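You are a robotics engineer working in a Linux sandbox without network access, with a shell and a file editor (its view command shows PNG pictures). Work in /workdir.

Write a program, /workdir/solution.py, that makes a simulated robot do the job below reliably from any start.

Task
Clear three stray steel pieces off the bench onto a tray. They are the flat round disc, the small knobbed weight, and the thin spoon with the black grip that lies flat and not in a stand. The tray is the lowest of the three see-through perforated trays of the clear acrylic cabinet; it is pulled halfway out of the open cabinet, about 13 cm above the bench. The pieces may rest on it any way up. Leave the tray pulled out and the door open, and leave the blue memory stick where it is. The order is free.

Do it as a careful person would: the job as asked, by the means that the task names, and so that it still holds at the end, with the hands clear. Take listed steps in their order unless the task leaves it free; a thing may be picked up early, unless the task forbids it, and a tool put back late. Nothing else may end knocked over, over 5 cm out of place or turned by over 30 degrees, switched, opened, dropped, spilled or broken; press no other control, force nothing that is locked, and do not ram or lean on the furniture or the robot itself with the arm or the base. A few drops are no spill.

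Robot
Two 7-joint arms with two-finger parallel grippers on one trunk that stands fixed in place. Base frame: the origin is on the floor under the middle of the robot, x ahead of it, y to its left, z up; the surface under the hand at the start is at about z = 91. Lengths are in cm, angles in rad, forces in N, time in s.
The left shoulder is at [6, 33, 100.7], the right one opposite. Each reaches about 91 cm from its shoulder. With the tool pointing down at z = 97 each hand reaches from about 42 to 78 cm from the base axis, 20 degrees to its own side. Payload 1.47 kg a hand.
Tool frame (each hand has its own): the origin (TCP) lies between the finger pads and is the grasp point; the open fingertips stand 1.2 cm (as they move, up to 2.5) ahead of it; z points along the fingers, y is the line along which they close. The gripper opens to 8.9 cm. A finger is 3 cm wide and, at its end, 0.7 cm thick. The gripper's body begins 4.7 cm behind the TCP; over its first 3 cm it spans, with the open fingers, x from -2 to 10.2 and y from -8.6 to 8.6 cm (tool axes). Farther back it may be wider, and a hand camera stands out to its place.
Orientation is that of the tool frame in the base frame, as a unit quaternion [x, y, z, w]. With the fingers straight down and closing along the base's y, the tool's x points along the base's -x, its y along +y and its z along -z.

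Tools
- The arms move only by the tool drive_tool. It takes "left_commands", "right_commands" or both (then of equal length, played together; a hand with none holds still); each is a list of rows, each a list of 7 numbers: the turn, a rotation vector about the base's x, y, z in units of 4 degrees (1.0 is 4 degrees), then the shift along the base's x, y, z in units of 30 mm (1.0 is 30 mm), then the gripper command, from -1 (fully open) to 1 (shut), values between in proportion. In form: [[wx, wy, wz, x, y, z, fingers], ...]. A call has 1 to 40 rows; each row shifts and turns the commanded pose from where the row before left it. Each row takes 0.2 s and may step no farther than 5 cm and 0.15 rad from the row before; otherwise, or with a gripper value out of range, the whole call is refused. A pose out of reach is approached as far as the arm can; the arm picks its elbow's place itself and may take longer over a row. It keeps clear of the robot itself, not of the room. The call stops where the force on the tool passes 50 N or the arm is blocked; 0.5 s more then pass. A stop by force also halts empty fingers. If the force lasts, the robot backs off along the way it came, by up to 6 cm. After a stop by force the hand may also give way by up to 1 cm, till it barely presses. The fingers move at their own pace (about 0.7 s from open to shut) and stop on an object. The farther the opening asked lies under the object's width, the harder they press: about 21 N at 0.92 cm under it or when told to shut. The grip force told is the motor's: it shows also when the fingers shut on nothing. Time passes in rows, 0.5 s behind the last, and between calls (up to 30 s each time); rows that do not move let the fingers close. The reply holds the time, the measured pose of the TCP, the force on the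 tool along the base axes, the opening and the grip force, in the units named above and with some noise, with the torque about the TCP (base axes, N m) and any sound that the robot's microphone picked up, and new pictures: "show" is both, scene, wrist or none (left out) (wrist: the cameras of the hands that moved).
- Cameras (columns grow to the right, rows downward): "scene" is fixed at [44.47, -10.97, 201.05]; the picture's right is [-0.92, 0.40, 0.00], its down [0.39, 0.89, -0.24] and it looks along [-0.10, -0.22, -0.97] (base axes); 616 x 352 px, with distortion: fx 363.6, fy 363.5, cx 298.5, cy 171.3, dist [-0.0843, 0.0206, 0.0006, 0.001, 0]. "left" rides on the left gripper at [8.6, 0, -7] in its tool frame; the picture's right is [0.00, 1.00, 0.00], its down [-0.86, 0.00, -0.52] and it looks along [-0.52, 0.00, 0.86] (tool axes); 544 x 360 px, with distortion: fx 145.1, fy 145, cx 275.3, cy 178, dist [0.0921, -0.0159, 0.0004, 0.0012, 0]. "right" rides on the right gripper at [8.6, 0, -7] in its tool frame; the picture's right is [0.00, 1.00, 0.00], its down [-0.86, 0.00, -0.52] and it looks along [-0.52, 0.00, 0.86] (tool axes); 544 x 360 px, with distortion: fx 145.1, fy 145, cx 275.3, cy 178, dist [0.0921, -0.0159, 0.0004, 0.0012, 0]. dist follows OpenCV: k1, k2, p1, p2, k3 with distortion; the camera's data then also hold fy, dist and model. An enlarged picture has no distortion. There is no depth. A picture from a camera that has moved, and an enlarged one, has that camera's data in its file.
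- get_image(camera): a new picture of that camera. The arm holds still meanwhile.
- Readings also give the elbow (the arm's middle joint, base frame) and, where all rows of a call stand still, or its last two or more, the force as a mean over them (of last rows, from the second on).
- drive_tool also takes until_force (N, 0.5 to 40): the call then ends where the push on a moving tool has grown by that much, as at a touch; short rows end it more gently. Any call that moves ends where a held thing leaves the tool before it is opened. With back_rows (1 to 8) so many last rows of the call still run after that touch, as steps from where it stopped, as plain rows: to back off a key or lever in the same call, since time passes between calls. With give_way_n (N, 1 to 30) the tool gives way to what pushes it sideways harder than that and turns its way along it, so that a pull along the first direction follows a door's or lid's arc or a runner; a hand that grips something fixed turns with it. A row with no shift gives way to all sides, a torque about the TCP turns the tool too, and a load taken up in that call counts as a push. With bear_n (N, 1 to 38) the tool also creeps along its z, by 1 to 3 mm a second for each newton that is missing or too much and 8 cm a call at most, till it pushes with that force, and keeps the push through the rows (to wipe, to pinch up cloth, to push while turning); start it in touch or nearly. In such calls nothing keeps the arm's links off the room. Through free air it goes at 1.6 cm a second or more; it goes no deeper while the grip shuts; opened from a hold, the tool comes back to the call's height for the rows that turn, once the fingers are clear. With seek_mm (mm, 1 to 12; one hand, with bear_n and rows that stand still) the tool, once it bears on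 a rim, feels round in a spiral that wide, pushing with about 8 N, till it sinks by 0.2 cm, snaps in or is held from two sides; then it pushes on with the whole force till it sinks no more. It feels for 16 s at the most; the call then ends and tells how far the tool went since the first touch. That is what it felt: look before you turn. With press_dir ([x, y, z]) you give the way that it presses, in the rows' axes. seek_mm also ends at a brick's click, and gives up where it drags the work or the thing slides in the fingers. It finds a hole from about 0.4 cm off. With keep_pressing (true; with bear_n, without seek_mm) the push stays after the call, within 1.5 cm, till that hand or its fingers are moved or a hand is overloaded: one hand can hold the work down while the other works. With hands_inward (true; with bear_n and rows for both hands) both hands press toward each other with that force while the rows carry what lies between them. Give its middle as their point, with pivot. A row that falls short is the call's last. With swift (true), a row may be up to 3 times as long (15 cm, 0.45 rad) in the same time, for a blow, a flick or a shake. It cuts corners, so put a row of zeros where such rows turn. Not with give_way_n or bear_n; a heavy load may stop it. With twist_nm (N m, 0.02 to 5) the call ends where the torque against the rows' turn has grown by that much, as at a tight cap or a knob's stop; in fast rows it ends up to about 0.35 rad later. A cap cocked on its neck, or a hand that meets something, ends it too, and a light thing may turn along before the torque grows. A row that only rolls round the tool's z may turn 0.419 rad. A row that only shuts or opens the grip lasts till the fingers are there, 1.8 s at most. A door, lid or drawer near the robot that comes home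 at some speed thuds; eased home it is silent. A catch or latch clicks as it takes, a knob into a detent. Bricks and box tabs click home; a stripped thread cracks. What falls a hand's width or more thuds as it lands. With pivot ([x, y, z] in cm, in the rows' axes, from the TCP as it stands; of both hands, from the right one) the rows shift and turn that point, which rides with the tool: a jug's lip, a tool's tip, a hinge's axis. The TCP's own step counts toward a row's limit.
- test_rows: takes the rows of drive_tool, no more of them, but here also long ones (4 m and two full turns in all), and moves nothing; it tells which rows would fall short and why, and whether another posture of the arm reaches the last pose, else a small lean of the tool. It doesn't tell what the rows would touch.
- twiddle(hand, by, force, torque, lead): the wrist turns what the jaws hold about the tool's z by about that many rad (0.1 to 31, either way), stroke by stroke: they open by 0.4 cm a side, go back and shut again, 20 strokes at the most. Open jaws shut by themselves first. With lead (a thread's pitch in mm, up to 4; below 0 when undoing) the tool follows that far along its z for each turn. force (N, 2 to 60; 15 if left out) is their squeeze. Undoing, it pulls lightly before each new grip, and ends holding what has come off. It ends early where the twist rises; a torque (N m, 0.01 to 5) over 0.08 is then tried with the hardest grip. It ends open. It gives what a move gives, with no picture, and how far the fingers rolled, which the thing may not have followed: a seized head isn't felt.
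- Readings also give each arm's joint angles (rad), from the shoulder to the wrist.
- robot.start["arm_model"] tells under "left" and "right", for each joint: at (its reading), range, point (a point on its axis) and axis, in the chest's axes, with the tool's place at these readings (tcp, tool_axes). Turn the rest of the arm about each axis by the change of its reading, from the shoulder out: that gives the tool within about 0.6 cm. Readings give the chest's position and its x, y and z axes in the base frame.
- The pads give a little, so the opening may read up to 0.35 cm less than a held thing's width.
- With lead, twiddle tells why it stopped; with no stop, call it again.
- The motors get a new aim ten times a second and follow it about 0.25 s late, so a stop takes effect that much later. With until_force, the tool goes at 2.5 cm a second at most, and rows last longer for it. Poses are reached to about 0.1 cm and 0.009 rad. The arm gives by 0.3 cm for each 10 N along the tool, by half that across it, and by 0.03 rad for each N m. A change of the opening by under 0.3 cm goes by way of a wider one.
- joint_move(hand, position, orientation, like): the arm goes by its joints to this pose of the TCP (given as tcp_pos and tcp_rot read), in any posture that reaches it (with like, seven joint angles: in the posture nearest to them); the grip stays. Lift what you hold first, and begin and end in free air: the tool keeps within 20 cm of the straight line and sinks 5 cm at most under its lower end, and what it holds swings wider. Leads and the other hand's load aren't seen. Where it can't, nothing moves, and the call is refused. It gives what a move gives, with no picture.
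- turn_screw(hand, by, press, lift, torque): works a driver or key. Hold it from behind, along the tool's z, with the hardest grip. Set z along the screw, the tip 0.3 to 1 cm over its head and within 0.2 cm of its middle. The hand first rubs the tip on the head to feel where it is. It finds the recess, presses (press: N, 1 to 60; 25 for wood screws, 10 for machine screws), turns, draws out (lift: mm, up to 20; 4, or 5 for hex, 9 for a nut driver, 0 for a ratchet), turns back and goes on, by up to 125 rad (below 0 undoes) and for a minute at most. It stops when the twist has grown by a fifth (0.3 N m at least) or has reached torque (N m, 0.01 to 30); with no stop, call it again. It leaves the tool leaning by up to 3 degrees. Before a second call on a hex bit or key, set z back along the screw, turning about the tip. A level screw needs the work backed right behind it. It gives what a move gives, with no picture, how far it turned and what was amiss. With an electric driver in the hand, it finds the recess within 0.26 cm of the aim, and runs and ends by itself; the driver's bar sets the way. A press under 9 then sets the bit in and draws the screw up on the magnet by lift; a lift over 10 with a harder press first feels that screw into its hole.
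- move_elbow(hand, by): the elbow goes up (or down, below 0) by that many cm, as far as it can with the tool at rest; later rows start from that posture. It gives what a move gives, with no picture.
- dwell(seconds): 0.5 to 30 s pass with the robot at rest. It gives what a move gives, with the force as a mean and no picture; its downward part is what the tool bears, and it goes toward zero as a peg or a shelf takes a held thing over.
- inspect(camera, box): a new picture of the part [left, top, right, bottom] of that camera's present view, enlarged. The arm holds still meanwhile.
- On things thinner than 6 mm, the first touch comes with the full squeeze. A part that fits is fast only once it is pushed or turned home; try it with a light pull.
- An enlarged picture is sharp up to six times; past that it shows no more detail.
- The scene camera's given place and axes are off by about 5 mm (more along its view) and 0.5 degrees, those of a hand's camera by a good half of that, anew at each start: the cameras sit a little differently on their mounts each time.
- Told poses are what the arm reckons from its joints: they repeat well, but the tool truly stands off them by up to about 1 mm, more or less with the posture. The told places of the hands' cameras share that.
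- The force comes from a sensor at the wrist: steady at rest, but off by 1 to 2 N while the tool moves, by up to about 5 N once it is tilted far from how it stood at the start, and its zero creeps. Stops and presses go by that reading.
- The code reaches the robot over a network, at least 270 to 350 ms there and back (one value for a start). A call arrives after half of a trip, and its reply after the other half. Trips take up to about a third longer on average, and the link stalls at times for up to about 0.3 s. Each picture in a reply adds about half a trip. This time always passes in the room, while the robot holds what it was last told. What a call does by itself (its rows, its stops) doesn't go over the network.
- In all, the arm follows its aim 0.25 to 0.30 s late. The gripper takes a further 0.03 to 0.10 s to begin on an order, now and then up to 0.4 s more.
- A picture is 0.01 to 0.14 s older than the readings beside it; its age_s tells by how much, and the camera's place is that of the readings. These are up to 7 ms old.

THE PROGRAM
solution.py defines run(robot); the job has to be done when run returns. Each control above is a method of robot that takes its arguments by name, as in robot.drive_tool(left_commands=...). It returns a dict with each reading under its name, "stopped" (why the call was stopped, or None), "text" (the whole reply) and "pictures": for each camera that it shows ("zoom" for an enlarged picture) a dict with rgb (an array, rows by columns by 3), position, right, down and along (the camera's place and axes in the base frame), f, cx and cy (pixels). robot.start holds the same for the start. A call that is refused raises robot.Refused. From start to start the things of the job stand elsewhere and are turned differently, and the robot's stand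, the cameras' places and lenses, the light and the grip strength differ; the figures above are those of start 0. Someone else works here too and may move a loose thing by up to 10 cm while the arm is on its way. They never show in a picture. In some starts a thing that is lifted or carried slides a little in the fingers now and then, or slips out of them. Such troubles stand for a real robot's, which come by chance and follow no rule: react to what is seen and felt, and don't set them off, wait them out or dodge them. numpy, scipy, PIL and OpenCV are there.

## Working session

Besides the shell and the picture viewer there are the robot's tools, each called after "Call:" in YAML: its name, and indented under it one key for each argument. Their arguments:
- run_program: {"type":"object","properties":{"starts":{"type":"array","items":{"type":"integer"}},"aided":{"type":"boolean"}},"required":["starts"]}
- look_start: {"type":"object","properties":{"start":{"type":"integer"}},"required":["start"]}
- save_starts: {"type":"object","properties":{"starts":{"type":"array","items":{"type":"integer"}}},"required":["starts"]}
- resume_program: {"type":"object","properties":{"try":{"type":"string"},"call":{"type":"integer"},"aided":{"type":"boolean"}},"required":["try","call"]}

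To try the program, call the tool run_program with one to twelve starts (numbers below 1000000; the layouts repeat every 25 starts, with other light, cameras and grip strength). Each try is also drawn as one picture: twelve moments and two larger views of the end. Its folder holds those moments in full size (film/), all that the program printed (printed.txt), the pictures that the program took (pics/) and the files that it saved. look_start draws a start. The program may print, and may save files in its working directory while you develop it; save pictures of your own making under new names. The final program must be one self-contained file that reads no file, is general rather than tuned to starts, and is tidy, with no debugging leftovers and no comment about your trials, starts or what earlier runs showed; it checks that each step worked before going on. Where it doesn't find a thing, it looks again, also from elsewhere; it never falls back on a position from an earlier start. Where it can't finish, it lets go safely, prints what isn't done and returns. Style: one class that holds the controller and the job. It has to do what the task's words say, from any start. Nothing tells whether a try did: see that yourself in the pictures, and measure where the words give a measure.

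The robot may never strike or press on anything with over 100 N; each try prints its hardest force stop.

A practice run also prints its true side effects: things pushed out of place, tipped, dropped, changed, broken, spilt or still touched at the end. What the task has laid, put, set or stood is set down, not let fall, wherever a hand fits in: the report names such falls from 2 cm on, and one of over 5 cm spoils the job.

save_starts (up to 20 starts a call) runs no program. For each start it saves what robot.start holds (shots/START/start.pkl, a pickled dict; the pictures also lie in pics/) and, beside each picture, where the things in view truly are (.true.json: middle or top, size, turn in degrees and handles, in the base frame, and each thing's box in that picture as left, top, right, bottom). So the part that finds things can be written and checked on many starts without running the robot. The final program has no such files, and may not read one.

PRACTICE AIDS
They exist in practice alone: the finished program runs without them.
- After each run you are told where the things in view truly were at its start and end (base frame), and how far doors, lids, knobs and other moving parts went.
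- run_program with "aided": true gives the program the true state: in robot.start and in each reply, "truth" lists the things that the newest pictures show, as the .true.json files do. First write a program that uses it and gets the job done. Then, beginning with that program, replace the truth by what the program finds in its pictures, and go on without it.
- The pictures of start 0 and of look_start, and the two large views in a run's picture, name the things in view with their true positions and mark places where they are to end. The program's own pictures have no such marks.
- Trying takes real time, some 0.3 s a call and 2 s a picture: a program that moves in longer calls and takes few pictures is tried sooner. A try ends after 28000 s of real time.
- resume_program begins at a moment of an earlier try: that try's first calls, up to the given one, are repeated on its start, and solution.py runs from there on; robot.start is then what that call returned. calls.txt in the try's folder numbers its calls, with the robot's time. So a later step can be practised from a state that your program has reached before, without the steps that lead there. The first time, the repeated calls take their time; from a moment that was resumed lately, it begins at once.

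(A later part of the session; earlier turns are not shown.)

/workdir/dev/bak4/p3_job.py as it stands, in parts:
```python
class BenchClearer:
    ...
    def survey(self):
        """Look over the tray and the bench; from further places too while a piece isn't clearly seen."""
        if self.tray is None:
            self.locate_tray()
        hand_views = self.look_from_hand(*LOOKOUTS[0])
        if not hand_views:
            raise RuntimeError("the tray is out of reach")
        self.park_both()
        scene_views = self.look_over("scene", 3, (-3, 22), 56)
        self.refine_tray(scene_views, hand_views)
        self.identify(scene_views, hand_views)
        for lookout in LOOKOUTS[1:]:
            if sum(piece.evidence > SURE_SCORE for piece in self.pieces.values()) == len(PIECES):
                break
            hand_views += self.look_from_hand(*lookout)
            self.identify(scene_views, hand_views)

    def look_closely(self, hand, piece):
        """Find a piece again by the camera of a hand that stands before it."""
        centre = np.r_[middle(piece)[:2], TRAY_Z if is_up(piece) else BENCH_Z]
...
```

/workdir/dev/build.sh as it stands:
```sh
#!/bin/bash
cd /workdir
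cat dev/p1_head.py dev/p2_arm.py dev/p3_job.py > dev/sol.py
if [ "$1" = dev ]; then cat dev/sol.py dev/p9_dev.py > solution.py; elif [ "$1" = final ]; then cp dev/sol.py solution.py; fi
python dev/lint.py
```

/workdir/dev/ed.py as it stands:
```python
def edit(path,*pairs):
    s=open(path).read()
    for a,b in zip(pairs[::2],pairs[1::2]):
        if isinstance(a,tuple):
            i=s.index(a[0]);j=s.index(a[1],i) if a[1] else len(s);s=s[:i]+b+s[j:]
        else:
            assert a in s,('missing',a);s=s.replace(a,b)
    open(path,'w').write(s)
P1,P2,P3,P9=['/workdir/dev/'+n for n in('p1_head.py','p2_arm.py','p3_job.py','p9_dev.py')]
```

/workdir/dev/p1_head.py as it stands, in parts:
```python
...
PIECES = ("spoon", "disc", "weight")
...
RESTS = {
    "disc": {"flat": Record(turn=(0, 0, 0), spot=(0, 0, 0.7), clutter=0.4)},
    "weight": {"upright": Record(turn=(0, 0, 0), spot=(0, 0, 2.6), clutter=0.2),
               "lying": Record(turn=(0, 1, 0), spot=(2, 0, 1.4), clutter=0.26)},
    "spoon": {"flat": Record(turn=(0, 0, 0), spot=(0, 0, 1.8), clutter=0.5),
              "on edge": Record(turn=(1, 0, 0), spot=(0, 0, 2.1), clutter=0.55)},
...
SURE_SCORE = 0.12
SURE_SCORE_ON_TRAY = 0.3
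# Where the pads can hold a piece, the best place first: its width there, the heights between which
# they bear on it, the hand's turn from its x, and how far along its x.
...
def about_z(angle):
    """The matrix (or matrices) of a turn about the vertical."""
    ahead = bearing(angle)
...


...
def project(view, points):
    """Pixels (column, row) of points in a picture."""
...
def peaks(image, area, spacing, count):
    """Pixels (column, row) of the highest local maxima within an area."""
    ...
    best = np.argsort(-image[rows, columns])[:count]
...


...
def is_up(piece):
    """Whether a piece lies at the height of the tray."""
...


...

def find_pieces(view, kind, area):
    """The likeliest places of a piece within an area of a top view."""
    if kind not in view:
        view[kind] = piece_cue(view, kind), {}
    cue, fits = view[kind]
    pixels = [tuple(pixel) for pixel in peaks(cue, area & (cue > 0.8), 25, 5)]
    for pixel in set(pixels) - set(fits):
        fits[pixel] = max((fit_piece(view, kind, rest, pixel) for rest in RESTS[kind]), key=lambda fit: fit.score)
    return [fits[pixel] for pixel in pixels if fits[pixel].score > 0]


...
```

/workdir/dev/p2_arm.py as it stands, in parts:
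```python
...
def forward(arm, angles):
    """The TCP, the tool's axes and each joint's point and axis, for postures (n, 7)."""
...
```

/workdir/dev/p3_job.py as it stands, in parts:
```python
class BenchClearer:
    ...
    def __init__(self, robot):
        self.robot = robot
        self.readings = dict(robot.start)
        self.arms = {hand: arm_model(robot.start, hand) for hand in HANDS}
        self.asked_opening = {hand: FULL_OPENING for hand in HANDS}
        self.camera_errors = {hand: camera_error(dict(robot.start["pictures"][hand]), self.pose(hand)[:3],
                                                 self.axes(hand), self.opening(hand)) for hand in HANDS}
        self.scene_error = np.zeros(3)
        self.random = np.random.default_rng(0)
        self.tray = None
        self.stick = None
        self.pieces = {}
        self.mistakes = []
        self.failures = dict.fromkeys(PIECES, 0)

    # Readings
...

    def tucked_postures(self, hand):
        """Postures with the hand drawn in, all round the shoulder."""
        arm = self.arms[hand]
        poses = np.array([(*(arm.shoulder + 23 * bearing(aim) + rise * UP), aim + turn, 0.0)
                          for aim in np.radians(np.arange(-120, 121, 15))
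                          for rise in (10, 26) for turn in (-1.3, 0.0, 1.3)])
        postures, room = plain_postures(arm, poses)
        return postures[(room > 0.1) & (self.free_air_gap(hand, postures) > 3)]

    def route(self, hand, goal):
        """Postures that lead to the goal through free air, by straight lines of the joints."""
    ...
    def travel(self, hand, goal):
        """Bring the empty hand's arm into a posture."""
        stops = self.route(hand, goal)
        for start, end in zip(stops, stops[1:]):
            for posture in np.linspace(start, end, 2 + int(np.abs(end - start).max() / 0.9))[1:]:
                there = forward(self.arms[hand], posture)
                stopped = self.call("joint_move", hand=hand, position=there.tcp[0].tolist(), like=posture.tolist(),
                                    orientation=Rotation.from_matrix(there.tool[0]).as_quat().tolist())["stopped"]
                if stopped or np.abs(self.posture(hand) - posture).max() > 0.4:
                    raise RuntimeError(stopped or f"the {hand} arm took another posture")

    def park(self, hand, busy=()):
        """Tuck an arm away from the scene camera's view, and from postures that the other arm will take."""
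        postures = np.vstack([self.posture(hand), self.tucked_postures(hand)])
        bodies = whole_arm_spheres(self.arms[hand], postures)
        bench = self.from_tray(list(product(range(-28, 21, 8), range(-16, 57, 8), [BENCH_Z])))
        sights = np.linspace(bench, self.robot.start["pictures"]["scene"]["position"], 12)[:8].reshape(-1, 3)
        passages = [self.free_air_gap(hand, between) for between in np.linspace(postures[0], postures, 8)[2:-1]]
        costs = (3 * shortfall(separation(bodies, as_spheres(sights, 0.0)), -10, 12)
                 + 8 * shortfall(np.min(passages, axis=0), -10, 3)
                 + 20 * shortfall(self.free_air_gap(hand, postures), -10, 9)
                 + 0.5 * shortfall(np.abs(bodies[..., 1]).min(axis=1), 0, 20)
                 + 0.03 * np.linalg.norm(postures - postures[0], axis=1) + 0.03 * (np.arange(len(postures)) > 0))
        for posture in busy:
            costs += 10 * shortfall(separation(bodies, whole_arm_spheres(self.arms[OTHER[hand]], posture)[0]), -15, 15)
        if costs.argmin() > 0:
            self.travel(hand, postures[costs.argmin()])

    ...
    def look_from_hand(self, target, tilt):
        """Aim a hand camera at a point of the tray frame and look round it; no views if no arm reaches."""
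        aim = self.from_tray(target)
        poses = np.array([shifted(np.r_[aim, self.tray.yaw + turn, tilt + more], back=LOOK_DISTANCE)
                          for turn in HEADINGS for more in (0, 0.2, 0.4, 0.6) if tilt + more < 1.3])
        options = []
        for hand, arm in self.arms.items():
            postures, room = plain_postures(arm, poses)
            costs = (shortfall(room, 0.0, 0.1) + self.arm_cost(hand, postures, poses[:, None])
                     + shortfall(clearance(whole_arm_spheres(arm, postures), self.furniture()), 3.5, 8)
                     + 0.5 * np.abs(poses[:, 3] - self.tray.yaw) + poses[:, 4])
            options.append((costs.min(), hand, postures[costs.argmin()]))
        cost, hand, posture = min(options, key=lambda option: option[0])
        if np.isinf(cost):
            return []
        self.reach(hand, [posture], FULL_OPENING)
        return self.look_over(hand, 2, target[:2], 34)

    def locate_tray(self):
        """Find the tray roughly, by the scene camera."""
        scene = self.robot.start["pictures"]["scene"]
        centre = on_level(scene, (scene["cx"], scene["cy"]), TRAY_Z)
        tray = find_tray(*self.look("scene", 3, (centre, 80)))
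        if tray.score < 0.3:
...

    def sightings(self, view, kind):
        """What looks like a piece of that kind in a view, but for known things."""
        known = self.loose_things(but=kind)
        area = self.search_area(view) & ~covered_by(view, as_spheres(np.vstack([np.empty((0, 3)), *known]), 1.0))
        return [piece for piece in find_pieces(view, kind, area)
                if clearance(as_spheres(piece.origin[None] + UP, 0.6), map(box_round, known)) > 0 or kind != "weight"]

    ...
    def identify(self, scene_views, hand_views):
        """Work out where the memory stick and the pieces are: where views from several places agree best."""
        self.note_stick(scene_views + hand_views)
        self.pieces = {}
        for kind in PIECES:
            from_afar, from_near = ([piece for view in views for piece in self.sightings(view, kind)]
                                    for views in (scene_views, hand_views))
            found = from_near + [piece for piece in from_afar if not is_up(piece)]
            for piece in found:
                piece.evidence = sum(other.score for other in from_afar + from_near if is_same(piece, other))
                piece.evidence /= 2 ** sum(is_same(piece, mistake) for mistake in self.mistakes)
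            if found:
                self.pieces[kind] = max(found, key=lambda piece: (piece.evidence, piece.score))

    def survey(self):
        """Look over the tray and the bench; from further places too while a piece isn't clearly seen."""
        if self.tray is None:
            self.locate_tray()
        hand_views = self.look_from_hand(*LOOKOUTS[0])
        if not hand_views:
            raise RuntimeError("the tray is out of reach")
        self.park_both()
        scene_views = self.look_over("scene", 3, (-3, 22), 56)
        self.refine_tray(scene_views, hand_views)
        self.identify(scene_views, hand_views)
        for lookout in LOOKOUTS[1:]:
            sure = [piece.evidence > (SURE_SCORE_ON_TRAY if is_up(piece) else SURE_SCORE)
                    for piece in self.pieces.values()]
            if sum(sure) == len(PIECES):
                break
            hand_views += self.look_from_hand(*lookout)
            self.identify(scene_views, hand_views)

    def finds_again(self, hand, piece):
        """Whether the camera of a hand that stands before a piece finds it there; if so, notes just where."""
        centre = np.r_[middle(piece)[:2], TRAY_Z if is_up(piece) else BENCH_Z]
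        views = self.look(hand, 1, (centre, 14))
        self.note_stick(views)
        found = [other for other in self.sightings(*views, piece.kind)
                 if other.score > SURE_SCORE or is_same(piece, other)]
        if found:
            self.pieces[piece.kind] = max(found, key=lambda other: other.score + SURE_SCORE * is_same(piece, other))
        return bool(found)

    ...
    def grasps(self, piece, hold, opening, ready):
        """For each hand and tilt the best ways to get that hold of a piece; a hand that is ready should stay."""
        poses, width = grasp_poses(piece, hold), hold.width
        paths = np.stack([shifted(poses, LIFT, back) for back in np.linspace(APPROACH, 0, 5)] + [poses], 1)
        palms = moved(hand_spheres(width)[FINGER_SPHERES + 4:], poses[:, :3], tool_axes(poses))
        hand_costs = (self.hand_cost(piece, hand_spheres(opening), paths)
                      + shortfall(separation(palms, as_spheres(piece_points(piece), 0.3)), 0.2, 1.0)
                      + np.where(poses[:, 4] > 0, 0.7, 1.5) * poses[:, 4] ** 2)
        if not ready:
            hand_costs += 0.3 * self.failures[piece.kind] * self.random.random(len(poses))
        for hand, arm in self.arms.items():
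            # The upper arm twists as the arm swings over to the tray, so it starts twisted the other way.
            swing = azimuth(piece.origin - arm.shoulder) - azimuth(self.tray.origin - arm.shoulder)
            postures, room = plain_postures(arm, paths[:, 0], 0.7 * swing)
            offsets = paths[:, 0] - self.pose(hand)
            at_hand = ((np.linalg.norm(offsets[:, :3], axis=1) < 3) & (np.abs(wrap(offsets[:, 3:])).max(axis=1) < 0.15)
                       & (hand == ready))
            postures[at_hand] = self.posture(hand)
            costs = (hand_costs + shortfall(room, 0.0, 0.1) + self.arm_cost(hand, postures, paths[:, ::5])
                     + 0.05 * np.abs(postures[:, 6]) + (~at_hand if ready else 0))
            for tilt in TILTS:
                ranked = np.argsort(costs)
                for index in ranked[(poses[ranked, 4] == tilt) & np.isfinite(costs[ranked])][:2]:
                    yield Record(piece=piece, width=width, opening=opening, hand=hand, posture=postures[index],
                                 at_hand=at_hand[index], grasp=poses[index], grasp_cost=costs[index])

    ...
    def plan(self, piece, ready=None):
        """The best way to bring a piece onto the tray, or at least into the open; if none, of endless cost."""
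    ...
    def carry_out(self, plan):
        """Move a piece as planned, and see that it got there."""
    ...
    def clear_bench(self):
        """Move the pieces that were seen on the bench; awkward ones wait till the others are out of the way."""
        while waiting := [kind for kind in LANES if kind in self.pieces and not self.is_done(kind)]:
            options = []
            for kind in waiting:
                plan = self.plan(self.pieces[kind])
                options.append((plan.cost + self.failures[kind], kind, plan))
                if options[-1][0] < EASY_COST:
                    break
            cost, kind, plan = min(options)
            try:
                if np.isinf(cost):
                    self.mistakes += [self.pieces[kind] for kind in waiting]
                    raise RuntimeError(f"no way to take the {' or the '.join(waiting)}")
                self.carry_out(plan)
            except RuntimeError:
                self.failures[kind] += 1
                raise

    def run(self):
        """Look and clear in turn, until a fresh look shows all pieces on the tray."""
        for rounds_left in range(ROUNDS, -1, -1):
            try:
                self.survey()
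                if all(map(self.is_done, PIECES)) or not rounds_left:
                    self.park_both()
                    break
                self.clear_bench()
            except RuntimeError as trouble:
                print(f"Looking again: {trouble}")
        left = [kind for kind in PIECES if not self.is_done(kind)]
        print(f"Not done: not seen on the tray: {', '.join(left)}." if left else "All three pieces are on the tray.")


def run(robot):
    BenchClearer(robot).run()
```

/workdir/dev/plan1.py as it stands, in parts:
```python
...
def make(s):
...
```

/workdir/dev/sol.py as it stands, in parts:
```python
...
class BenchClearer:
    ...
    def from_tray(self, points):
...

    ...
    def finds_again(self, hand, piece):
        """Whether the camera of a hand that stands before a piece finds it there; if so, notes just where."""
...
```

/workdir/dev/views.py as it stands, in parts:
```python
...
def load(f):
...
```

```bash
cd /workdir/dev; cp -r p1_head.py p2_arm.py p3_job.py bak4/ 2>/dev/null; cat > /tmp/e.py <<'EOF'
import sys; sys.path.insert(0,'/workdir/dev')
from ed import *
edit(P1,
'''def find_pieces(view, kind, area):
    """The likeliest places of a piece within an area of a top view."""
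''',
'''def find_pieces(view, kind, area, expected):
    """The likeliest places of a piece within an area of a top view: what catches the eye, and where it is expected."""
''',
'''    pixels = [tuple(pixel) for pixel in peaks(cue, area & (cue > 0.8), 25, 5)]
''',
'''    pixels = [tuple(pixel) for pixel in peaks(cue, area & (cue > 0.8), 25, 5)]
    if expected:
        pixels.append(tuple(project(view, expected.origin + about_z(expected.yaw) @ RESTS[kind][expected.rest].spot)))
''',
'''SURE_SCORE_ON_TRAY = 0.3
''','''SURE_SCORE_ON_TRAY = 0.3  # what lies under the clear tray shows through it, and matches weakly at its height too
''')
edit(P3,
'''        self.failures = dict.fromkeys(PIECES, 0)
''',
'''        self.failed_tilts = {kind: [] for kind in PIECES}
        self.setbacks = 0
''',
'''        stops = self.route(hand, goal)
        for start, end in zip(stops, stops[1:]):
            for posture in np.linspace(start, end, 2 + int(np.abs(end - start).max() / 0.9))[1:]:
                there = forward(self.arms[hand], posture)
''',
'''        arm, stops = self.arms[hand], self.route(hand, goal)
        for start, end in zip(stops, stops[1:]):
            for posture in np.linspace(start, end, 2 + int(np.abs(end - start).max() / 0.9))[1:]:
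                there = forward(arm, posture)
''',
'''                if stopped or np.abs(self.posture(hand) - posture).max() > 0.4:
''',
'''                if stopped or np.abs(forward(arm, self.posture(hand)).points - there.points).max() > 7:
''',
'''    def tucked_postures(self, hand):
''',
'''    def variety(self, count):
        """Random costs that grow with the setbacks, so that what has failed isn't simply repeated."""
        return 0.2 * self.setbacks * self.random.random(count)

    def tucked_postures(self, hand):
''',
'''                 + 0.03 * np.linalg.norm(postures - postures[0], axis=1) + 0.03 * (np.arange(len(postures)) > 0))
''',
'''                 + 0.03 * np.linalg.norm(postures - postures[0], axis=1))
        costs[1:] += 0.03 + self.variety(len(costs) - 1)
''',
'''                     + 0.5 * np.abs(poses[:, 3] - self.tray.yaw) + poses[:, 4])
''',
'''                     + 0.5 * np.abs(poses[:, 3] - self.tray.yaw) + poses[:, 4] + self.variety(len(poses)))
''',
'''    def sightings(self, view, kind):''','''    def sightings(self, view, kind, expected=None):''',
'''find_pieces(view, kind, area)''','''find_pieces(view, kind, area, expected)''',
'''            if found:
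                self.pieces[kind] = max(found, key=lambda piece: (piece.evidence, piece.score))
''',
'''            found = [piece for piece in found if piece.evidence > SURE_SCORE_ON_TRAY or not is_up(piece)]
            if found:
                self.pieces[kind] = max(found, key=lambda piece: (piece.evidence, piece.score))
''',
('''            sure = [piece.evidence >''','''    def finds_again'''),
'''            if sum(piece.evidence > SURE_SCORE for piece in self.pieces.values()) == len(PIECES):
                break
            with suppress(RuntimeError):
                hand_views += self.look_from_hand(*lookout)
                self.identify(scene_views, hand_views)

''',
'''self.sightings(*views, piece.kind)''','''self.sightings(*views, piece.kind, piece)''',
'''                      + np.where(poses[:, 4] > 0, 0.7, 1.5) * poses[:, 4] ** 2)
        if not ready:
            hand_costs += 0.3 * self.failures[piece.kind] * self.random.random(len(poses))
''',
'''                      + np.where(poses[:, 4] > 0, 0.7, 1.5) * poses[:, 4] ** 2
                      + 0.1 * (poses[:, 4:] == self.failed_tilts[piece.kind]).sum(axis=1) ** 3)
''',
'''                options.append((plan.cost + self.failures[kind], kind, plan))
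''',
'''                options.append((plan.cost + len(self.failed_tilts[kind]), kind, plan))
''',
('''            try:
                if np.isinf(cost):''','''    def run(self):'''),
'''            if np.isinf(cost):
                self.mistakes += [self.pieces[kind] for kind in waiting]
                raise RuntimeError(f"no way to take the {' or the '.join(waiting)}")
            try:
                self.carry_out(plan)
            except RuntimeError:
                self.failed_tilts[kind].append(plan.grasp[4])
                raise

''',
'''                print(f"Looking again: {trouble}")
''',
'''                self.setbacks += 1
                print(f"Looking again: {trouble}")
''')
EOF
python /tmp/e.py; ./build.sh dev; grep -n "failures" *.py | grep -v "^sol\|^tmp\|^old"; cat cover.py; cat plan2.py
```

```text
long lines 0
from plan1 import *
import multiprocessing as mp
def one(i):
    r=np.random.default_rng(i);s=i%25;B=make(s)
    kind,rest=[('spoon','flat'),('disc','flat'),('weight','upright'),('weight','lying')][i//25%4]
    p=B.pieces[kind];o=p.origin.copy();p.rest=rest
    while True:
        p.origin=o+r.uniform(4,10)*bearing(r.uniform(0,7));p.yaw=p.yaw+r.uniform(-.5,.5) if kind=='spoon' else r.uniform(0,7)
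        S=as_spheres(piece_points(p),0.)
        if clearance(S,[box_round(t) for t in B.loose_things(but=kind)]+B.furniture())>.3 and B.to_tray(p.origin)[0]>-24: break
    t=time.time();k=kind;pl=B.plan(p)
    if np.isinf(pl.cost):
        for k2 in list(B.pieces):
            if k2!=kind and np.isfinite(B.plan(B.pieces[k2]).cost): del B.pieces[k2]
        pl=B.plan(p)
    return s,kind+' '+rest,B.to_tray(p.origin)[:2].round(1).tolist(),int(np.degrees(wrap(p.yaw-B.tray.yaw))),round(float(pl.cost),1),getattr(pl,'width',None),getattr(pl,'opening',None),time.time()-t
if __name__=='__main__':
    with mp.Pool(2) as P: R=P.map(one,range(int(sys.argv[1])),4)
    from collections import Counter
    print(sorted(Counter((r[1],str(r[5]),str(r[6])[:3]) for r in R).items()),np.percentile([r[-1] for r in R],(50,90,100)))
    for r in sorted(R,key=lambda r:r[1]):
        if np.isinf(r[4]): print(r[:4])
from plan1 import *
class Fake:
    Refused=KeyError
    def __init__(s,B): s.B=B;s.start=B.robot.start;s.n=0;s.gap=99
    def joint_move(s,hand,position,like,orientation):
        s.n+=1;s.gap=min(s.gap,s.B.free_air_gap(hand,np.linspace(s.B.posture(hand),like,12)).min())
        return {'stopped':None,hand+'_tcp_pos':position,hand+'_tcp_rot':orientation,hand+'_joint angles':like}
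    def drive_tool(s,**k):
        h='left' if 'left_commands' in k else 'right'
        return {h+'_gripper_width':s.B.asked_opening[h]}
def put(B,h,q):
    f=forward(B.arms[h],q);B.readings.update({h+'_tcp_pos':f.tcp[0],h+'_tcp_rot':Rotation.from_matrix(f.tool[0]).as_quat(),h+'_joint angles':q})
if __name__=='__main__':
  for s in map(int,sys.argv[1:]):
    B=make(s);F=B.robot=Fake(B);B.look=lambda h,*a:h[0]+"%d/%d"%tuple(np.degrees([wrap(B.pose(h)[3]-B.tray.yaw),B.pose(h)[4]]).round());t=time.time()
    def rep(x): print(x,'n%d g%.0f'%(F.n,F.gap),end=' | ');F.n=0;F.gap=99
    print(s,[round(B.free_air_gap(h,B.posture(h))[0]) for h in HANDS],end=' ')
    try:
        rep(B.look_from_hand(*LOOKOUTS[0]));B.park_both();rep([int(np.degrees(B.posture(h)[0]*B.arms[h].sense)) for h in HANDS])
        for k in LANES:
            p=B.pieces[k];pl=B.plan(p)
            if np.isinf(pl.cost): print(k,'NONE',end=' ');continue
            B.reach(pl.hand,np.linspace(pl.posture,pl.last_posture,4),6.);rep(k[0]+pl.hand[0]+'%.1f'%pl.cost);settle(B,p,pl);q=pl.posture[None]
            W=np.vstack([pl.way,pl.drop,shifted(pl.drop,LIFT,APPROACH)])
            for a,b in zip(W,W[1:]):
                for x in np.linspace(a,b,10): q,_=inverse(B.arms[pl.hand],q,x[None],3)
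            put(B,pl.hand,q[0])
        rep(B.look_from_hand(*LOOKOUTS[0]));B.park_both();rep('')
    except RuntimeError as e: print('ERR',e,end='')
    print('%.0fs'%(time.time()-t))
```

```bash
cd /workdir; export OMP_NUM_THREADS=1 OPENBLAS_NUM_THREADS=1; python dev/plan2.py 0 6 15 2>&1 | tail; cat > dev/h2.py <<'EOF'
from plan1 import *
from views import load
B=make(0)
for n in ('08','11','14','18'):
    v=load('runs/022_start125/view%sa.pkl'%n);B.tray=v['tray'];B.look=lambda *a:[v];B.stick=None
    p=Record(kind='weight',rest='upright',origin=B.from_tray((0.2,8.3,91)),yaw=0.);B.pieces={'weight':p}
    print(n,B.finds_again('right',p),B.pieces['weight'],v['truth']['steel check weight']['centre'])
arm=B.arms['left']
J=[l.split() for l in open('runs/022_start131/joints.txt')]
d=[(np.abs(np.diff(forward(B.arms[j[1]],np.array(j[9:23],float).reshape(2,7)).points,axis=0)).max(),np.abs(np.diff(np.array(j[9:23],float).reshape(2,7),axis=0)).max()) for j in J]
print(np.array(sorted(d)[-6:]).T)
EOF
python dev/h2.py
```

```text
0 [11, 10] r0/20 n5 g8 | [0, -30] n2 g8 | wr2.9 n6 g4 | dr1.9 n4 g4 | sr3.7 n3 g6 | r0/20 n4 g5 |  n2 g8 | 18s
6 [10, 11] r0/32 n6 g10 | [0, 30] n2 g5 | wl2.7 n4 g2 | dl1.0 n3 g5 | sl1.7 n3 g4 | r0/32 n4 g3 |  n2 g5 | 9s
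15 [9, 9] r0/54 n6 g9 | [60, 0] n2 g10 | wl1.4 n3 g5 | dl1.0 n3 g6 | sl3.9 n4 g3 | r0/54 n7 g3 |  n2 g10 | 10s
08 True namespace(kind='weight', rest='upright', origin=array([ 47.24, -45.86,  91.  ]), yaw=np.float64(0.0), score=np.float32(0.24159227)) [47.3, -45.9, 93.0]
11 True namespace(kind='weight', rest='upright', origin=array([ 47.19, -45.93,  91.  ]), yaw=np.float64(0.0), score=np.float32(0.23564368)) [47.3, -45.9, 93.0]
14 True namespace(kind='weight', rest='upright', origin=array([ 47.3 , -46.03,  91.  ]), yaw=np.float64(0.0), score=np.float32(0.27150798)) [47.3, -45.9, 93.0]
18 True namespace(kind='weight', rest='upright', origin=array([ 47.29, -45.92,  91.  ]), yaw=np.float64(0.0), score=np.float32(0.26147592)) [47.3, -45.9, 93.0]
[[0.55 0.57 0.57 0.6  0.65 0.82]
 [0.04 0.04 0.04 0.04 0.05 0.06]]
```

Call:
run_program:
  starts: [125,131,134,150,156,146,127,142,128,149,175,181]
  aided: true

```text
start 125: the program ran to its end; ended at 302 s after 133 calls; force stops 0; side effects: none; picture: runs/023_start125/film.png
truly, at the start (base frame, cm): powder spoon middle [35.4, -39.6, 92.4], turned 46.0 degrees; lower acrylic shelf top [52.2, -64.1, 104.2], turned -139.0 degrees; steel sample disc middle [53.2, -13.2, 91.4], turned 144.0 degrees; steel check weight middle [47.3, -45.9, 93.0], turned -137.0 degrees; acrylic cabinet door middle [22.3, -63.2, 116.3], turned to 100.0 degrees (shut 0.0, open 100.0)
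truly, at the end (base frame, cm): powder spoon middle [58.7, -51.4, 105.6], turned -71.0 degrees; lower acrylic shelf top [52.2, -64.1, 104.2], turned -139.0 degrees; steel sample disc middle [46.9, -53.2, 104.6], turned 141.0 degrees; steel check weight middle [42.6, -59.4, 106.2], turned -156.0 degrees; acrylic cabinet door middle [22.3, -63.2, 116.3], turned to 100.0 degrees (shut 0.0, open 100.0); lower acrylic tray middle [51.7, -63.5, 103.9], slid to 17.0 (shut 0.0, open 17.0); blue memory stick middle [64.2, -31.9, 91.5], turned -135.0 degrees
truly, parts that move: acrylic cabinet door turns from 0 (shut) to 100 (open) degrees: 100 at the start, 100 to 100 on the way, 100 at the end; lower acrylic tray slides from 0 (shut) to 170 (open) mm: 170 at the start, 170 to 170 on the way, 170 at the end; top acrylic tray slides from 0 (shut) to 170 (open) mm: 0 at the start, 0 to 0 on the way, 0 at the end; middle acrylic tray slides from 0 (shut) to 170 (open) mm: 0 at the start, 0 to 0 on the way, 0 at the end; balance power key slides from 0 (shut) to 2 (open) mm: -0 at the start, -0 to -0 on the way, -0 at the end; balance tare key slides from 0 (shut) to 2 (open) mm: -0 at the start, -0 to -0 on the way, -0 at the end; green water tap turns from 0 (shut) to 180 (open) degrees: 0 at the start, 0 to 0 on the way, 0 at the end; balance calibrate key slides from 0 (shut) to 2 (open) mm: -0 at the start, -0 to -0 on the way, -0 at the end
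Looking again: the fingers missed the disc
All three pieces are on the tray.

start 131: the program ran to its end; ended at 242 s after 125 calls; force stops 0; side effects: none; picture: runs/023_start131/film.png
truly, at the start (base frame, cm): powder spoon middle [58.0, -3.0, 92.4], turned 91.0 degrees; lower acrylic shelf top [87.2, -8.4, 104.2], turned -94.0 degrees; steel sample disc middle [69.6, 15.1, 91.4], turned -20.0 degrees; steel check weight middle [73.4, -2.3, 93.0], turned 173.0 degrees; acrylic cabinet door middle [65.5, -28.9, 116.3], turned to 100.0 degrees (shut 0.0, open 100.0)
truly, at the end (base frame, cm): powder spoon middle [79.8, 2.5, 105.6], turned -173.0 degrees; lower acrylic shelf top [87.2, -8.4, 104.2], turned -94.0 degrees; steel sample disc middle [77.7, -4.8, 104.6], turned -55.0 degrees; steel check weight middle [79.4, -12.4, 106.2], turned 154.0 degrees; acrylic cabinet door middle [65.5, -28.9, 116.3], turned to 100.0 degrees (shut 0.0, open 100.0)
truly, parts that move: acrylic cabinet door turns from 0 (shut) to 100 (open) degrees: 100 at the start, 100 to 100 on the way, 100 at the end; lower acrylic tray slides from 0 (shut) to 170 (open) mm: 170 at the start, 170 to 170 on the way, 170 at the end; middle acrylic tray slides from 0 (shut) to 170 (open) mm: 0 at the start, 0 to 0 on the way, 0 at the end; top acrylic tray slides from 0 (shut) to 170 (open) mm: 0 at the start, 0 to 0 on the way, 0 at the end; balance power key slides from 0 (shut) to 2 (open) mm: -0 at the start, -0 to -0 on the way, -0 at the end; balance tare key slides from 0 (shut) to 2 (open) mm: -0 at the start, -0 to -0 on the way, -0 at the end; green water tap turns from 0 (shut) to 180 (open) degrees: 0 at the start, 0 to 0 on the way,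 0 at the end; balance front door slides from 0 (shut) to 160 (open) mm: 0 at the start, 0 to 0 on the way, 0 at the end
All three pieces are on the tray.

start 134: the program ran to its end; ended at 233 s after 115 calls; force stops 0; side effects: none; picture: runs/023_start134/film.png
truly, at the start (base frame, cm): powder spoon middle [38.0, -13.0, 92.4], turned 91.0 degrees; lower acrylic shelf top [67.2, -18.4, 104.2], turned -94.0 degrees; steel sample disc middle [53.0, 3.9, 91.4], turned 106.0 degrees; steel check weight middle [36.7, 14.1, 93.0], turned -149.0 degrees; acrylic cabinet door middle [45.5, -38.9, 116.3], turned to 100.0 degrees (shut 0.0, open 100.0); blue memory stick middle [53.0, 12.8, 91.5], turned -90.0 degrees; lower acrylic tray middle [66.4, -18.4, 103.9], slid to 17.0 (shut 0.0, open 17.0)
truly, at the end (base frame, cm): powder spoon middle [60.0, -6.1, 105.6], turned 177.0 degrees; lower acrylic shelf top [67.2, -18.4, 104.2], turned -94.0 degrees; steel sample disc middle [58.1, -15.3, 104.6], turned 147.0 degrees; steel check weight middle [57.3, -22.0, 106.2], turned -110.0 degrees; acrylic cabinet door middle [45.5, -38.9, 116.3], turned to 100.0 degrees (shut 0.0, open 100.0)
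truly, parts that move: acrylic cabinet door turns from 0 (shut) to 100 (open) degrees: 100 at the start, 100 to 100 on the way, 100 at the end; lower acrylic tray slides from 0 (shut) to 170 (open) mm: 170 at the start, 170 to 170 on the way, 170 at the end; balance front door slides from 0 (shut) to 160 (open) mm: 0 at the start, 0 to 0 on the way, 0 at the end; balance power key slides from 0 (shut) to 2 (open) mm: -0 at the start, -0 to -0 on the way, -0 at the end; balance tare key slides from 0 (shut) to 2 (open) mm: -0 at the start, -0 to -0 on the way, -0 at the end; top acrylic tray slides from 0 (shut) to 170 (open) mm: 0 at the start, 0 to 0 on the way, 0 at the end; middle acrylic tray slides from 0 (shut) to 170 (open) mm: 0 at the start, 0 to 0 on the way, 0 at the end; balance calibrate key slides from 0 (shut) to 2 (open) mm: -0 at the start, -0 to -0 on the way, -0 at the end
All three pieces are on the tray.

start 150: the program ran to its end; ended at 302 s after 139 calls; force stops 0; side effects: none; picture: runs/023_start150/film.png
truly, at the start (base frame, cm): powder spoon middle [35.4, -39.6, 92.4], turned 46.0 degrees; lower acrylic shelf top [52.2, -64.1, 104.2], turned -139.0 degrees; steel sample disc middle [53.2, -13.2, 91.4], turned 144.0 degrees; steel check weight middle [47.3, -45.9, 93.0], turned -137.0 degrees; acrylic cabinet door middle [22.3, -63.2, 116.3], turned to 100.0 degrees (shut 0.0, open 100.0); lower acrylic tray middle [51.7, -63.5, 103.9], slid to 17.0 (shut 0.0, open 17.0)
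truly, at the end (base frame, cm): powder spoon middle [58.8, -52.0, 105.6], turned -72.0 degrees; lower acrylic shelf top [52.2, -64.1, 104.2], turned -139.0 degrees; steel sample disc middle [48.6, -54.9, 104.6], turned 96.0 degrees; steel check weight middle [43.5, -60.8, 105.3], turned -155.0 degrees; acrylic cabinet door middle [22.3, -63.2, 116.3], turned to 100.0 degrees (shut 0.0, open 100.0); lower acrylic tray middle [51.7, -63.5, 103.9], slid to 16.98 (shut 0.0, open 17.0)
truly, parts that move: acrylic cabinet door turns from 0 (shut) to 100 (open) degrees: 100 at the start, 100 to 100 on the way, 100 at the end; lower acrylic tray slides from 0 (shut) to 170 (open) mm: 170 at the start, 169.8 to 170 on the way, 169.8 at the end; top acrylic tray slides from 0 (shut) to 170 (open) mm: 0 at the start, 0 to 0 on the way, 0 at the end; middle acrylic tray slides from 0 (shut) to 170 (open) mm: 0 at the start, 0 to 0 on the way, 0 at the end; balance power key slides from 0 (shut) to 2 (open) mm: -0 at the start, -0 to -0 on the way, -0 at the end; green water tap turns from 0 (shut) to 180 (open) degrees: 0 at the start, 0 to 0 on the way, 0 at the end
Looking again: stopped in row 14 (right hand): the held thing left the tool; the commanded pose is now the measured one
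All three pieces are on the tray.

start 156: the program ran to its end; ended at 363 s after 170 calls; force stops 0; side effects: none; picture: runs/023_start156/film.png
truly, at the start (base frame, cm): powder spoon middle [58.0, -3.0, 92.4], turned 91.0 degrees; lower acrylic shelf top [87.2, -8.4, 104.2], turned -94.0 degrees; steel sample disc middle [69.6, 15.1, 91.4], turned -20.0 degrees; steel check weight middle [73.4, -2.3, 93.0], turned 173.0 degrees; acrylic cabinet door middle [65.5, -28.9, 116.3], turned to 100.0 degrees (shut 0.0, open 100.0)
truly, at the end (base frame, cm): powder spoon middle [79.9, 3.0, 105.6], turned -173.0 degrees; lower acrylic shelf top [87.2, -8.4, 104.2], turned -94.0 degrees; steel sample disc middle [75.4, -6.8, 104.6], turned -85.0 degrees; steel check weight middle [77.0, -12.0, 106.2], turned 169.0 degrees; acrylic cabinet door middle [65.5, -28.9, 116.3], turned to 100.0 degrees (shut 0.0, open 100.0)
truly, parts that move: acrylic cabinet door turns from 0 (shut) to 100 (open) degrees: 100 at the start, 100 to 100 on the way, 100 at the end; lower acrylic tray slides from 0 (shut) to 170 (open) mm: 170 at the start, 170 to 170 on the way, 170 at the end; top acrylic tray slides from 0 (shut) to 170 (open) mm: 0 at the start, 0 to 0 on the way, 0 at the end; middle acrylic tray slides from 0 (shut) to 170 (open) mm: 0 at the start, 0 to 0 on the way, 0 at the end; balance power key slides from 0 (shut) to 2 (open) mm: -0 at the start, -0 to -0 on the way, -0 at the end; balance tare key slides from 0 (shut) to 2 (open) mm: -0 at the start, -0 to -0 on the way, -0 at the end; balance calibrate key slides from 0 (shut) to 2 (open) mm: -0 at the start, -0 to -0 on the way, -0 at the end; balance front door slides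 from 0 (shut) to 160 (open) mm: 0 at the start, 0 to 0 on the way, 0 at the end
Looking again: stopped in row 5 (left hand): the force on the tool changed by as much as was asked; the commanded pose now lies on the row's line, as far along as the tool got
All three pieces are on the tray.

start 146: the program ran to its end; ended at 435 s after 199 calls; force stops 0; side effects: none; picture: runs/023_start146/film.png
truly, at the start (base frame, cm): powder spoon middle [38.9, -36.1, 92.4], turned 46.0 degrees; lower acrylic shelf top [55.8, -60.6, 104.2], turned -139.0 degrees; steel sample disc middle [79.3, -27.2, 91.4], turned 175.0 degrees; steel check weight middle [56.4, -42.3, 93.0], turned 137.0 degrees; acrylic cabinet door middle [25.9, -59.7, 116.3], turned to 100.0 degrees (shut 0.0, open 100.0); lower acrylic tray middle [55.2, -60.0, 103.9], slid to 17.0 (shut 0.0, open 17.0); top acrylic tray middle [66.4, -72.8, 127.9], slid to 0.0 (shut 0.0, open 17.0); middle acrylic tray middle [66.4, -72.8, 116.1], slid to 0.0 (shut 0.0, open 17.0); clear acrylic cabinet middle [66.9, -73.4, 116.0], turned -139.0 degrees; black dust blower middle [41.5, -80.8, 98.0], turned -135.0 degrees
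truly, at the end (base frame, cm): powder spoon middle [60.9, -46.9, 105.6], turned -53.0 degrees; lower acrylic shelf top [55.8, -60.6, 104.2], turned -139.0 degrees; steel sample disc middle [51.7, -51.2, 104.6], turned -156.0 degrees; steel check weight middle [44.5, -54.5, 106.2], turned 121.0 degrees; acrylic cabinet door middle [25.9, -59.7, 116.3], turned to 100.0 degrees (shut 0.0, open 100.0); lower acrylic tray middle [55.2, -60.0, 103.9], slid to 17.0 (shut 0.0, open 17.0)
truly, parts that move: acrylic cabinet door turns from 0 (shut) to 100 (open) degrees: 100 at the start, 100 to 100 on the way, 100 at the end; lower acrylic tray slides from 0 (shut) to 170 (open) mm: 170 at the start, 170 to 170 on the way, 170 at the end; top acrylic tray slides from 0 (shut) to 170 (open) mm: 0 at the start, 0 to 0 on the way, 0 at the end; middle acrylic tray slides from 0 (shut) to 170 (open) mm: 0 at the start, 0 to 0 on the way, 0 at the end; balance power key slides from 0 (shut) to 2 (open) mm: -0 at the start, -0 to -0 on the way, -0 at the end; balance tare key slides from 0 (shut) to 2 (open) mm: -0 at the start, -0 to -0 on the way, -0 at the end; balance calibrate key slides from 0 (shut) to 2 (open) mm: -0 at the start, -0 to -0 on the way, -0 at the end; balance print key slides from 0 (shut) to 2 (open) mm: -0 at the start, -0 to -0 on the way, -0 at the end
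Looking again: stopped in row 9 (right hand): the held thing left the tool; the commanded pose is now the measured one
Looking again: stopped in row 19 (right hand): the held thing left the tool; the commanded pose is now the measured one
All three pieces are on the tray.

start 127: the program ran to its end; ended at 322 s after 157 calls; force stops 0; side effects: none; picture: runs/023_start127/film.png
truly, at the start (base frame, cm): powder spoon middle [53.0, -3.0, 92.4], turned 91.0 degrees; lower acrylic shelf top [82.2, -8.4, 104.2], turned -94.0 degrees; steel sample disc middle [50.7, 10.0, 91.4], turned 53.0 degrees; steel check weight middle [66.4, 2.9, 93.0], turned 102.0 degrees; acrylic cabinet door middle [60.5, -28.9, 116.3], turned to 100.0 degrees (shut 0.0, open 100.0)
truly, at the end (base frame, cm): powder spoon middle [74.1, 2.4, 105.6], turned -173.0 degrees; lower acrylic shelf top [82.2, -8.4, 104.2], turned -94.0 degrees; steel sample disc middle [72.0, -7.4, 104.6], turned 44.0 degrees; steel check weight middle [76.6, -12.5, 106.2], turned 98.0 degrees
truly, parts that move: acrylic cabinet door turns from 0 (shut) to 100 (open) degrees: 100 at the start, 100 to 100 on the way, 100 at the end; lower acrylic tray slides from 0 (shut) to 170 (open) mm: 170 at the start, 170 to 170 on the way, 170 at the end; top acrylic tray slides from 0 (shut) to 170 (open) mm: 0 at the start, 0 to 0 on the way, 0 at the end; middle acrylic tray slides from 0 (shut) to 170 (open) mm: 0 at the start, 0 to 0 on the way, 0 at the end; balance power key slides from 0 (shut) to 2 (open) mm: -0 at the start, -0 to -0 on the way, -0 at the end; balance front door slides from 0 (shut) to 160 (open) mm: 0 at the start, 0 to 0 on the way, 0 at the end;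 balance tare key slides from 0 (shut) to 2 (open) mm: -0 at the start, -0 to -0 on the way, -0 at the end; balance calibrate key slides from 0 (shut) to 2 (open) mm: -0 at the start, -0 to -0 on the way, -0 at the end
Looking again: stopped in row 6 (left hand): the held thing left the tool; the commanded pose is now the measured one
All three pieces are on the tray.

start 142: the program ran to its end; ended at 274 s after 111 calls; force stops 0; side effects: none; picture: runs/023_start142/film.png
truly, at the start (base frame, cm): powder spoon middle [38.9, -36.1, 92.4], turned 46.0 degrees; lower acrylic shelf top [55.8, -60.6, 104.2], turned -139.0 degrees; steel sample disc middle [71.6, 2.4, 91.4], turned 136.0 degrees; steel check weight middle [60.0, -3.9, 93.0], turned -130.0 degrees; acrylic cabinet door middle [25.9, -59.7, 116.3], turned to 100.0 degrees (shut 0.0, open 100.0)
truly, at the end (base frame, cm): powder spoon middle [59.3, -46.3, 105.6], turned 132.0 degrees; lower acrylic shelf top [55.8, -60.6, 104.2], turned -139.0 degrees; steel sample disc middle [52.2, -47.6, 104.6], turned 118.0 degrees; steel check weight middle [44.6, -54.3, 106.2], turned -134.0 degrees; acrylic cabinet door middle [25.9, -59.7, 116.3], turned to 100.0 degrees (shut 0.0, open 100.0); lower acrylic tray middle [55.2, -60.0, 103.9], slid to 17.0 (shut 0.0, open 17.0)
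truly, parts that move: acrylic cabinet door turns from 0 (shut) to 100 (open) degrees: 100 at the start, 100 to 100 on the way, 100 at the end; lower acrylic tray slides from 0 (shut) to 170 (open) mm: 170 at the start, 170 to 170 on the way, 170 at the end; middle acrylic tray slides from 0 (shut) to 170 (open) mm: 0 at the start, 0 to 0 on the way, 0 at the end; top acrylic tray slides from 0 (shut) to 170 (open) mm: 0 at the start, 0 to 0 on the way, 0 at the end; balance power key slides from 0 (shut) to 2 (open) mm: -0 at the start, -0 to -0 on the way, -0 at the end; balance tare key slides from 0 (shut) to 2 (open) mm: -0 at the start, -0 to -0 on the way, -0 at the end; green water tap turns from 0 (shut) to 180 (open) degrees: 0 at the start, 0 to 0 on the way, 0 at the end; balance calibrate key slides from 0 (shut) to 2 (open) mm: -0 at the start, -0 to -0 on the way, -0 at the end
All three pieces are on the tray.

start 128: the program ran to its end; ended at 214 s after 106 calls; force stops 0; side effects: none; picture: runs/023_start128/film.png
truly, at the start (base frame, cm): powder spoon middle [35.4, -46.7, 92.4], turned 46.0 degrees; lower acrylic shelf top [52.2, -71.2, 104.2], turned -139.0 degrees; steel sample disc middle [73.3, -23.9, 91.4], turned -179.0 degrees; steel check weight middle [62.2, -47.1, 93.0], turned 1.0 degrees; acrylic cabinet door middle [22.3, -70.3, 116.3], turned to 100.0 degrees (shut 0.0, open 100.0)
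truly, at the end (base frame, cm): powder spoon middle [57.6, -57.3, 105.6], turned -51.0 degrees; lower acrylic shelf top [52.2, -71.2, 104.2], turned -139.0 degrees; steel sample disc middle [49.9, -60.0, 104.6], turned 148.0 degrees; steel check weight middle [41.2, -65.3, 106.2], turned 27.0 degrees
truly, parts that move: acrylic cabinet door turns from 0 (shut) to 100 (open) degrees: 100 at the start, 100 to 100 on the way, 100 at the end; lower acrylic tray slides from 0 (shut) to 170 (open) mm: 170 at the start, 169.9 to 170 on the way, 169.9 at the end; top acrylic tray slides from 0 (shut) to 170 (open) mm: 0 at the start, 0 to 0 on the way, 0 at the end; middle acrylic tray slides from 0 (shut) to 170 (open) mm: 0 at the start, 0 to 0 on the way, 0 at the end; balance power key slides from 0 (shut) to 2 (open) mm: -0 at the start, -0 to -0 on the way, -0 at the end; balance tare key slides from 0 (shut) to 2 (open) mm: -0 at the start, -0 to -0 on the way, -0 at the end; balance calibrate key slides from 0 (shut) to 2 (open) mm: -0 at the start, -0 to -0 on the way, -0 at the end; balance print key slides from 0 (shut) to 2 (open) mm: -0 at the start, -0 to -0 on the way, -0 at the end
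All three pieces are on the tray.

start 149: the program ran to its end; ended at 230 s after 108 calls; force stops 0; side effects: none; picture: runs/023_start149/film.png
truly, at the start (base frame, cm): powder spoon middle [35.4, -39.6, 92.4], turned 46.0 degrees; lower acrylic shelf top [52.2, -64.1, 104.2], turned -139.0 degrees; steel sample disc middle [77.9, -23.6, 91.4], turned -171.0 degrees; steel check weight middle [41.9, -39.0, 93.0], turned -143.0 degrees; acrylic cabinet door middle [22.3, -63.2, 116.3], turned to 100.0 degrees (shut 0.0, open 100.0)
truly, at the end (base frame, cm): powder spoon middle [59.1, -52.0, 105.6], turned -72.0 degrees; lower acrylic shelf top [52.2, -64.1, 104.2], turned -139.0 degrees; steel sample disc middle [48.6, -55.1, 104.6], turned -175.0 degrees; steel check weight middle [41.2, -58.0, 106.2], turned 141.0 degrees; acrylic cabinet door middle [22.3, -63.2, 116.3], turned to 100.0 degrees (shut 0.0, open 100.0); lower acrylic tray middle [51.7, -63.5, 103.9], slid to 17.0 (shut 0.0, open 17.0)
truly, parts that move: acrylic cabinet door turns from 0 (shut) to 100 (open) degrees: 100 at the start, 100 to 100 on the way, 100 at the end; lower acrylic tray slides from 0 (shut) to 170 (open) mm: 170 at the start, 170 to 170 on the way, 170 at the end; top acrylic tray slides from 0 (shut) to 170 (open) mm: 0 at the start, 0 to 0 on the way, 0 at the end; middle acrylic tray slides from 0 (shut) to 170 (open) mm: 0 at the start, 0 to 0 on the way, 0 at the end; balance front door slides from 0 (shut) to 160 (open) mm: 0 at the start, 0 to 0 on the way, 0 at the end; weighing pan slides from 0 (shut) to 3 (open) mm: 0 at the start, 0 to 0 on the way, 0 at the end; balance power key slides from 0 (shut) to 2 (open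) mm: -0 at the start, -0 to -0 on the way, -0 at the end; balance tare key slides from 0 (shut) to 2 (open) mm: -0 at the start, -0 to -0 on the way, -0 at the end
All three pieces are on the tray.

start 175: the program ran to its end; ended at 293 s after 132 calls; force stops 0; side effects: none; picture: runs/023_start175/film.png
truly, at the start (base frame, cm): powder spoon middle [35.4, -39.6, 92.4], turned 46.0 degrees; lower acrylic shelf top [52.2, -64.1, 104.2], turned -139.0 degrees; steel sample disc middle [53.2, -13.2, 91.4], turned 144.0 degrees; steel check weight middle [47.3, -45.9, 93.0], turned -137.0 degrees; acrylic cabinet door middle [22.3, -63.2, 116.3], turned to 100.0 degrees (shut 0.0, open 100.0); lower acrylic tray middle [51.7, -63.5, 103.9], slid to 17.0 (shut 0.0, open 17.0)
truly, at the end (base frame, cm): powder spoon middle [58.7, -51.8, 105.6], turned -72.0 degrees; lower acrylic shelf top [52.2, -64.1, 104.2], turned -139.0 degrees; steel sample disc middle [48.1, -54.6, 104.6], turned 54.0 degrees; steel check weight middle [43.7, -60.7, 106.2], turned -156.0 degrees; acrylic cabinet door middle [22.3, -63.2, 116.3], turned to 100.0 degrees (shut 0.0, open 100.0); lower acrylic tray middle [51.7, -63.5, 103.9], slid to 17.0 (shut 0.0, open 17.0)
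truly, parts that move: acrylic cabinet door turns from 0 (shut) to 100 (open) degrees: 100 at the start, 100 to 100 on the way, 100 at the end; lower acrylic tray slides from 0 (shut) to 170 (open) mm: 170 at the start, 170 to 170 on the way, 170 at the end; top acrylic tray slides from 0 (shut) to 170 (open) mm: 0 at the start, 0 to 0 on the way, 0 at the end; middle acrylic tray slides from 0 (shut) to 170 (open) mm: 0 at the start, 0 to 0 on the way, 0 at the end; balance power key slides from 0 (shut) to 2 (open) mm: -0 at the start, -0 to -0 on the way, -0 at the end; balance tare key slides from 0 (shut) to 2 (open) mm: -0 at the start, -0 to -0 on the way, -0 at the end; green water tap turns from 0 (shut) to 180 (open) degrees: 0 at the start, 0 to 0 on the way, 0 at the end
Looking again: the fingers missed the disc
Looking again: the hand's camera doesn't make out the weight on the tray
All three pieces are on the tray.

start 181: the program ran to its end; ended at 295 s after 145 calls; force stops 0; side effects: none; picture: runs/023_start181/film.png
truly, at the start (base frame, cm): powder spoon middle [58.0, -3.0, 92.4], turned 91.0 degrees; lower acrylic shelf top [87.2, -8.4, 104.2], turned -94.0 degrees; steel sample disc middle [69.6, 15.1, 91.4], turned -20.0 degrees; steel check weight middle [73.4, -2.3, 93.0], turned 173.0 degrees; acrylic cabinet door middle [65.5, -28.9, 116.3], turned to 100.0 degrees (shut 0.0, open 100.0)
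truly, at the end (base frame, cm): powder spoon middle [79.8, 2.4, 105.6], turned -174.0 degrees; lower acrylic shelf top [87.2, -8.4, 104.2], turned -94.0 degrees; steel sample disc middle [76.0, -7.7, 104.6], turned -19.0 degrees; steel check weight middle [77.2, -12.5, 106.2], turned 169.0 degrees; acrylic cabinet door middle [65.5, -28.9, 116.3], turned to 100.0 degrees (shut 0.0, open 100.0)
truly, parts that move: acrylic cabinet door turns from 0 (shut) to 100 (open) degrees: 100 at the start, 100 to 100 on the way, 100 at the end; lower acrylic tray slides from 0 (shut) to 170 (open) mm: 170 at the start, 170 to 170 on the way, 170 at the end; middle acrylic tray slides from 0 (shut) to 170 (open) mm: 0 at the start, 0 to 0 on the way, 0 at the end; top acrylic tray slides from 0 (shut) to 170 (open) mm: 0 at the start, 0 to 0 on the way, 0 at the end; balance power key slides from 0 (shut) to 2 (open) mm: -0 at the start, -0 to -0 on the way, -0 at the end; balance tare key slides from 0 (shut) to 2 (open) mm: -0 at the start, -0 to -0 on the way, -0 at the end; balance calibrate key slides from 0 (shut) to 2 (open) mm: -0 at the start, -0 to -0 on the way, -0 at the end; green water tap turns from 0 (shut) to 180 (open) degrees: 0 at the start, 0 to 0 on the way, 0 at the end
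Looking again: the fingers missed the disc
Looking again: the hand's camera doesn't make out the disc on the tray
All three pieces are on the tray.
```

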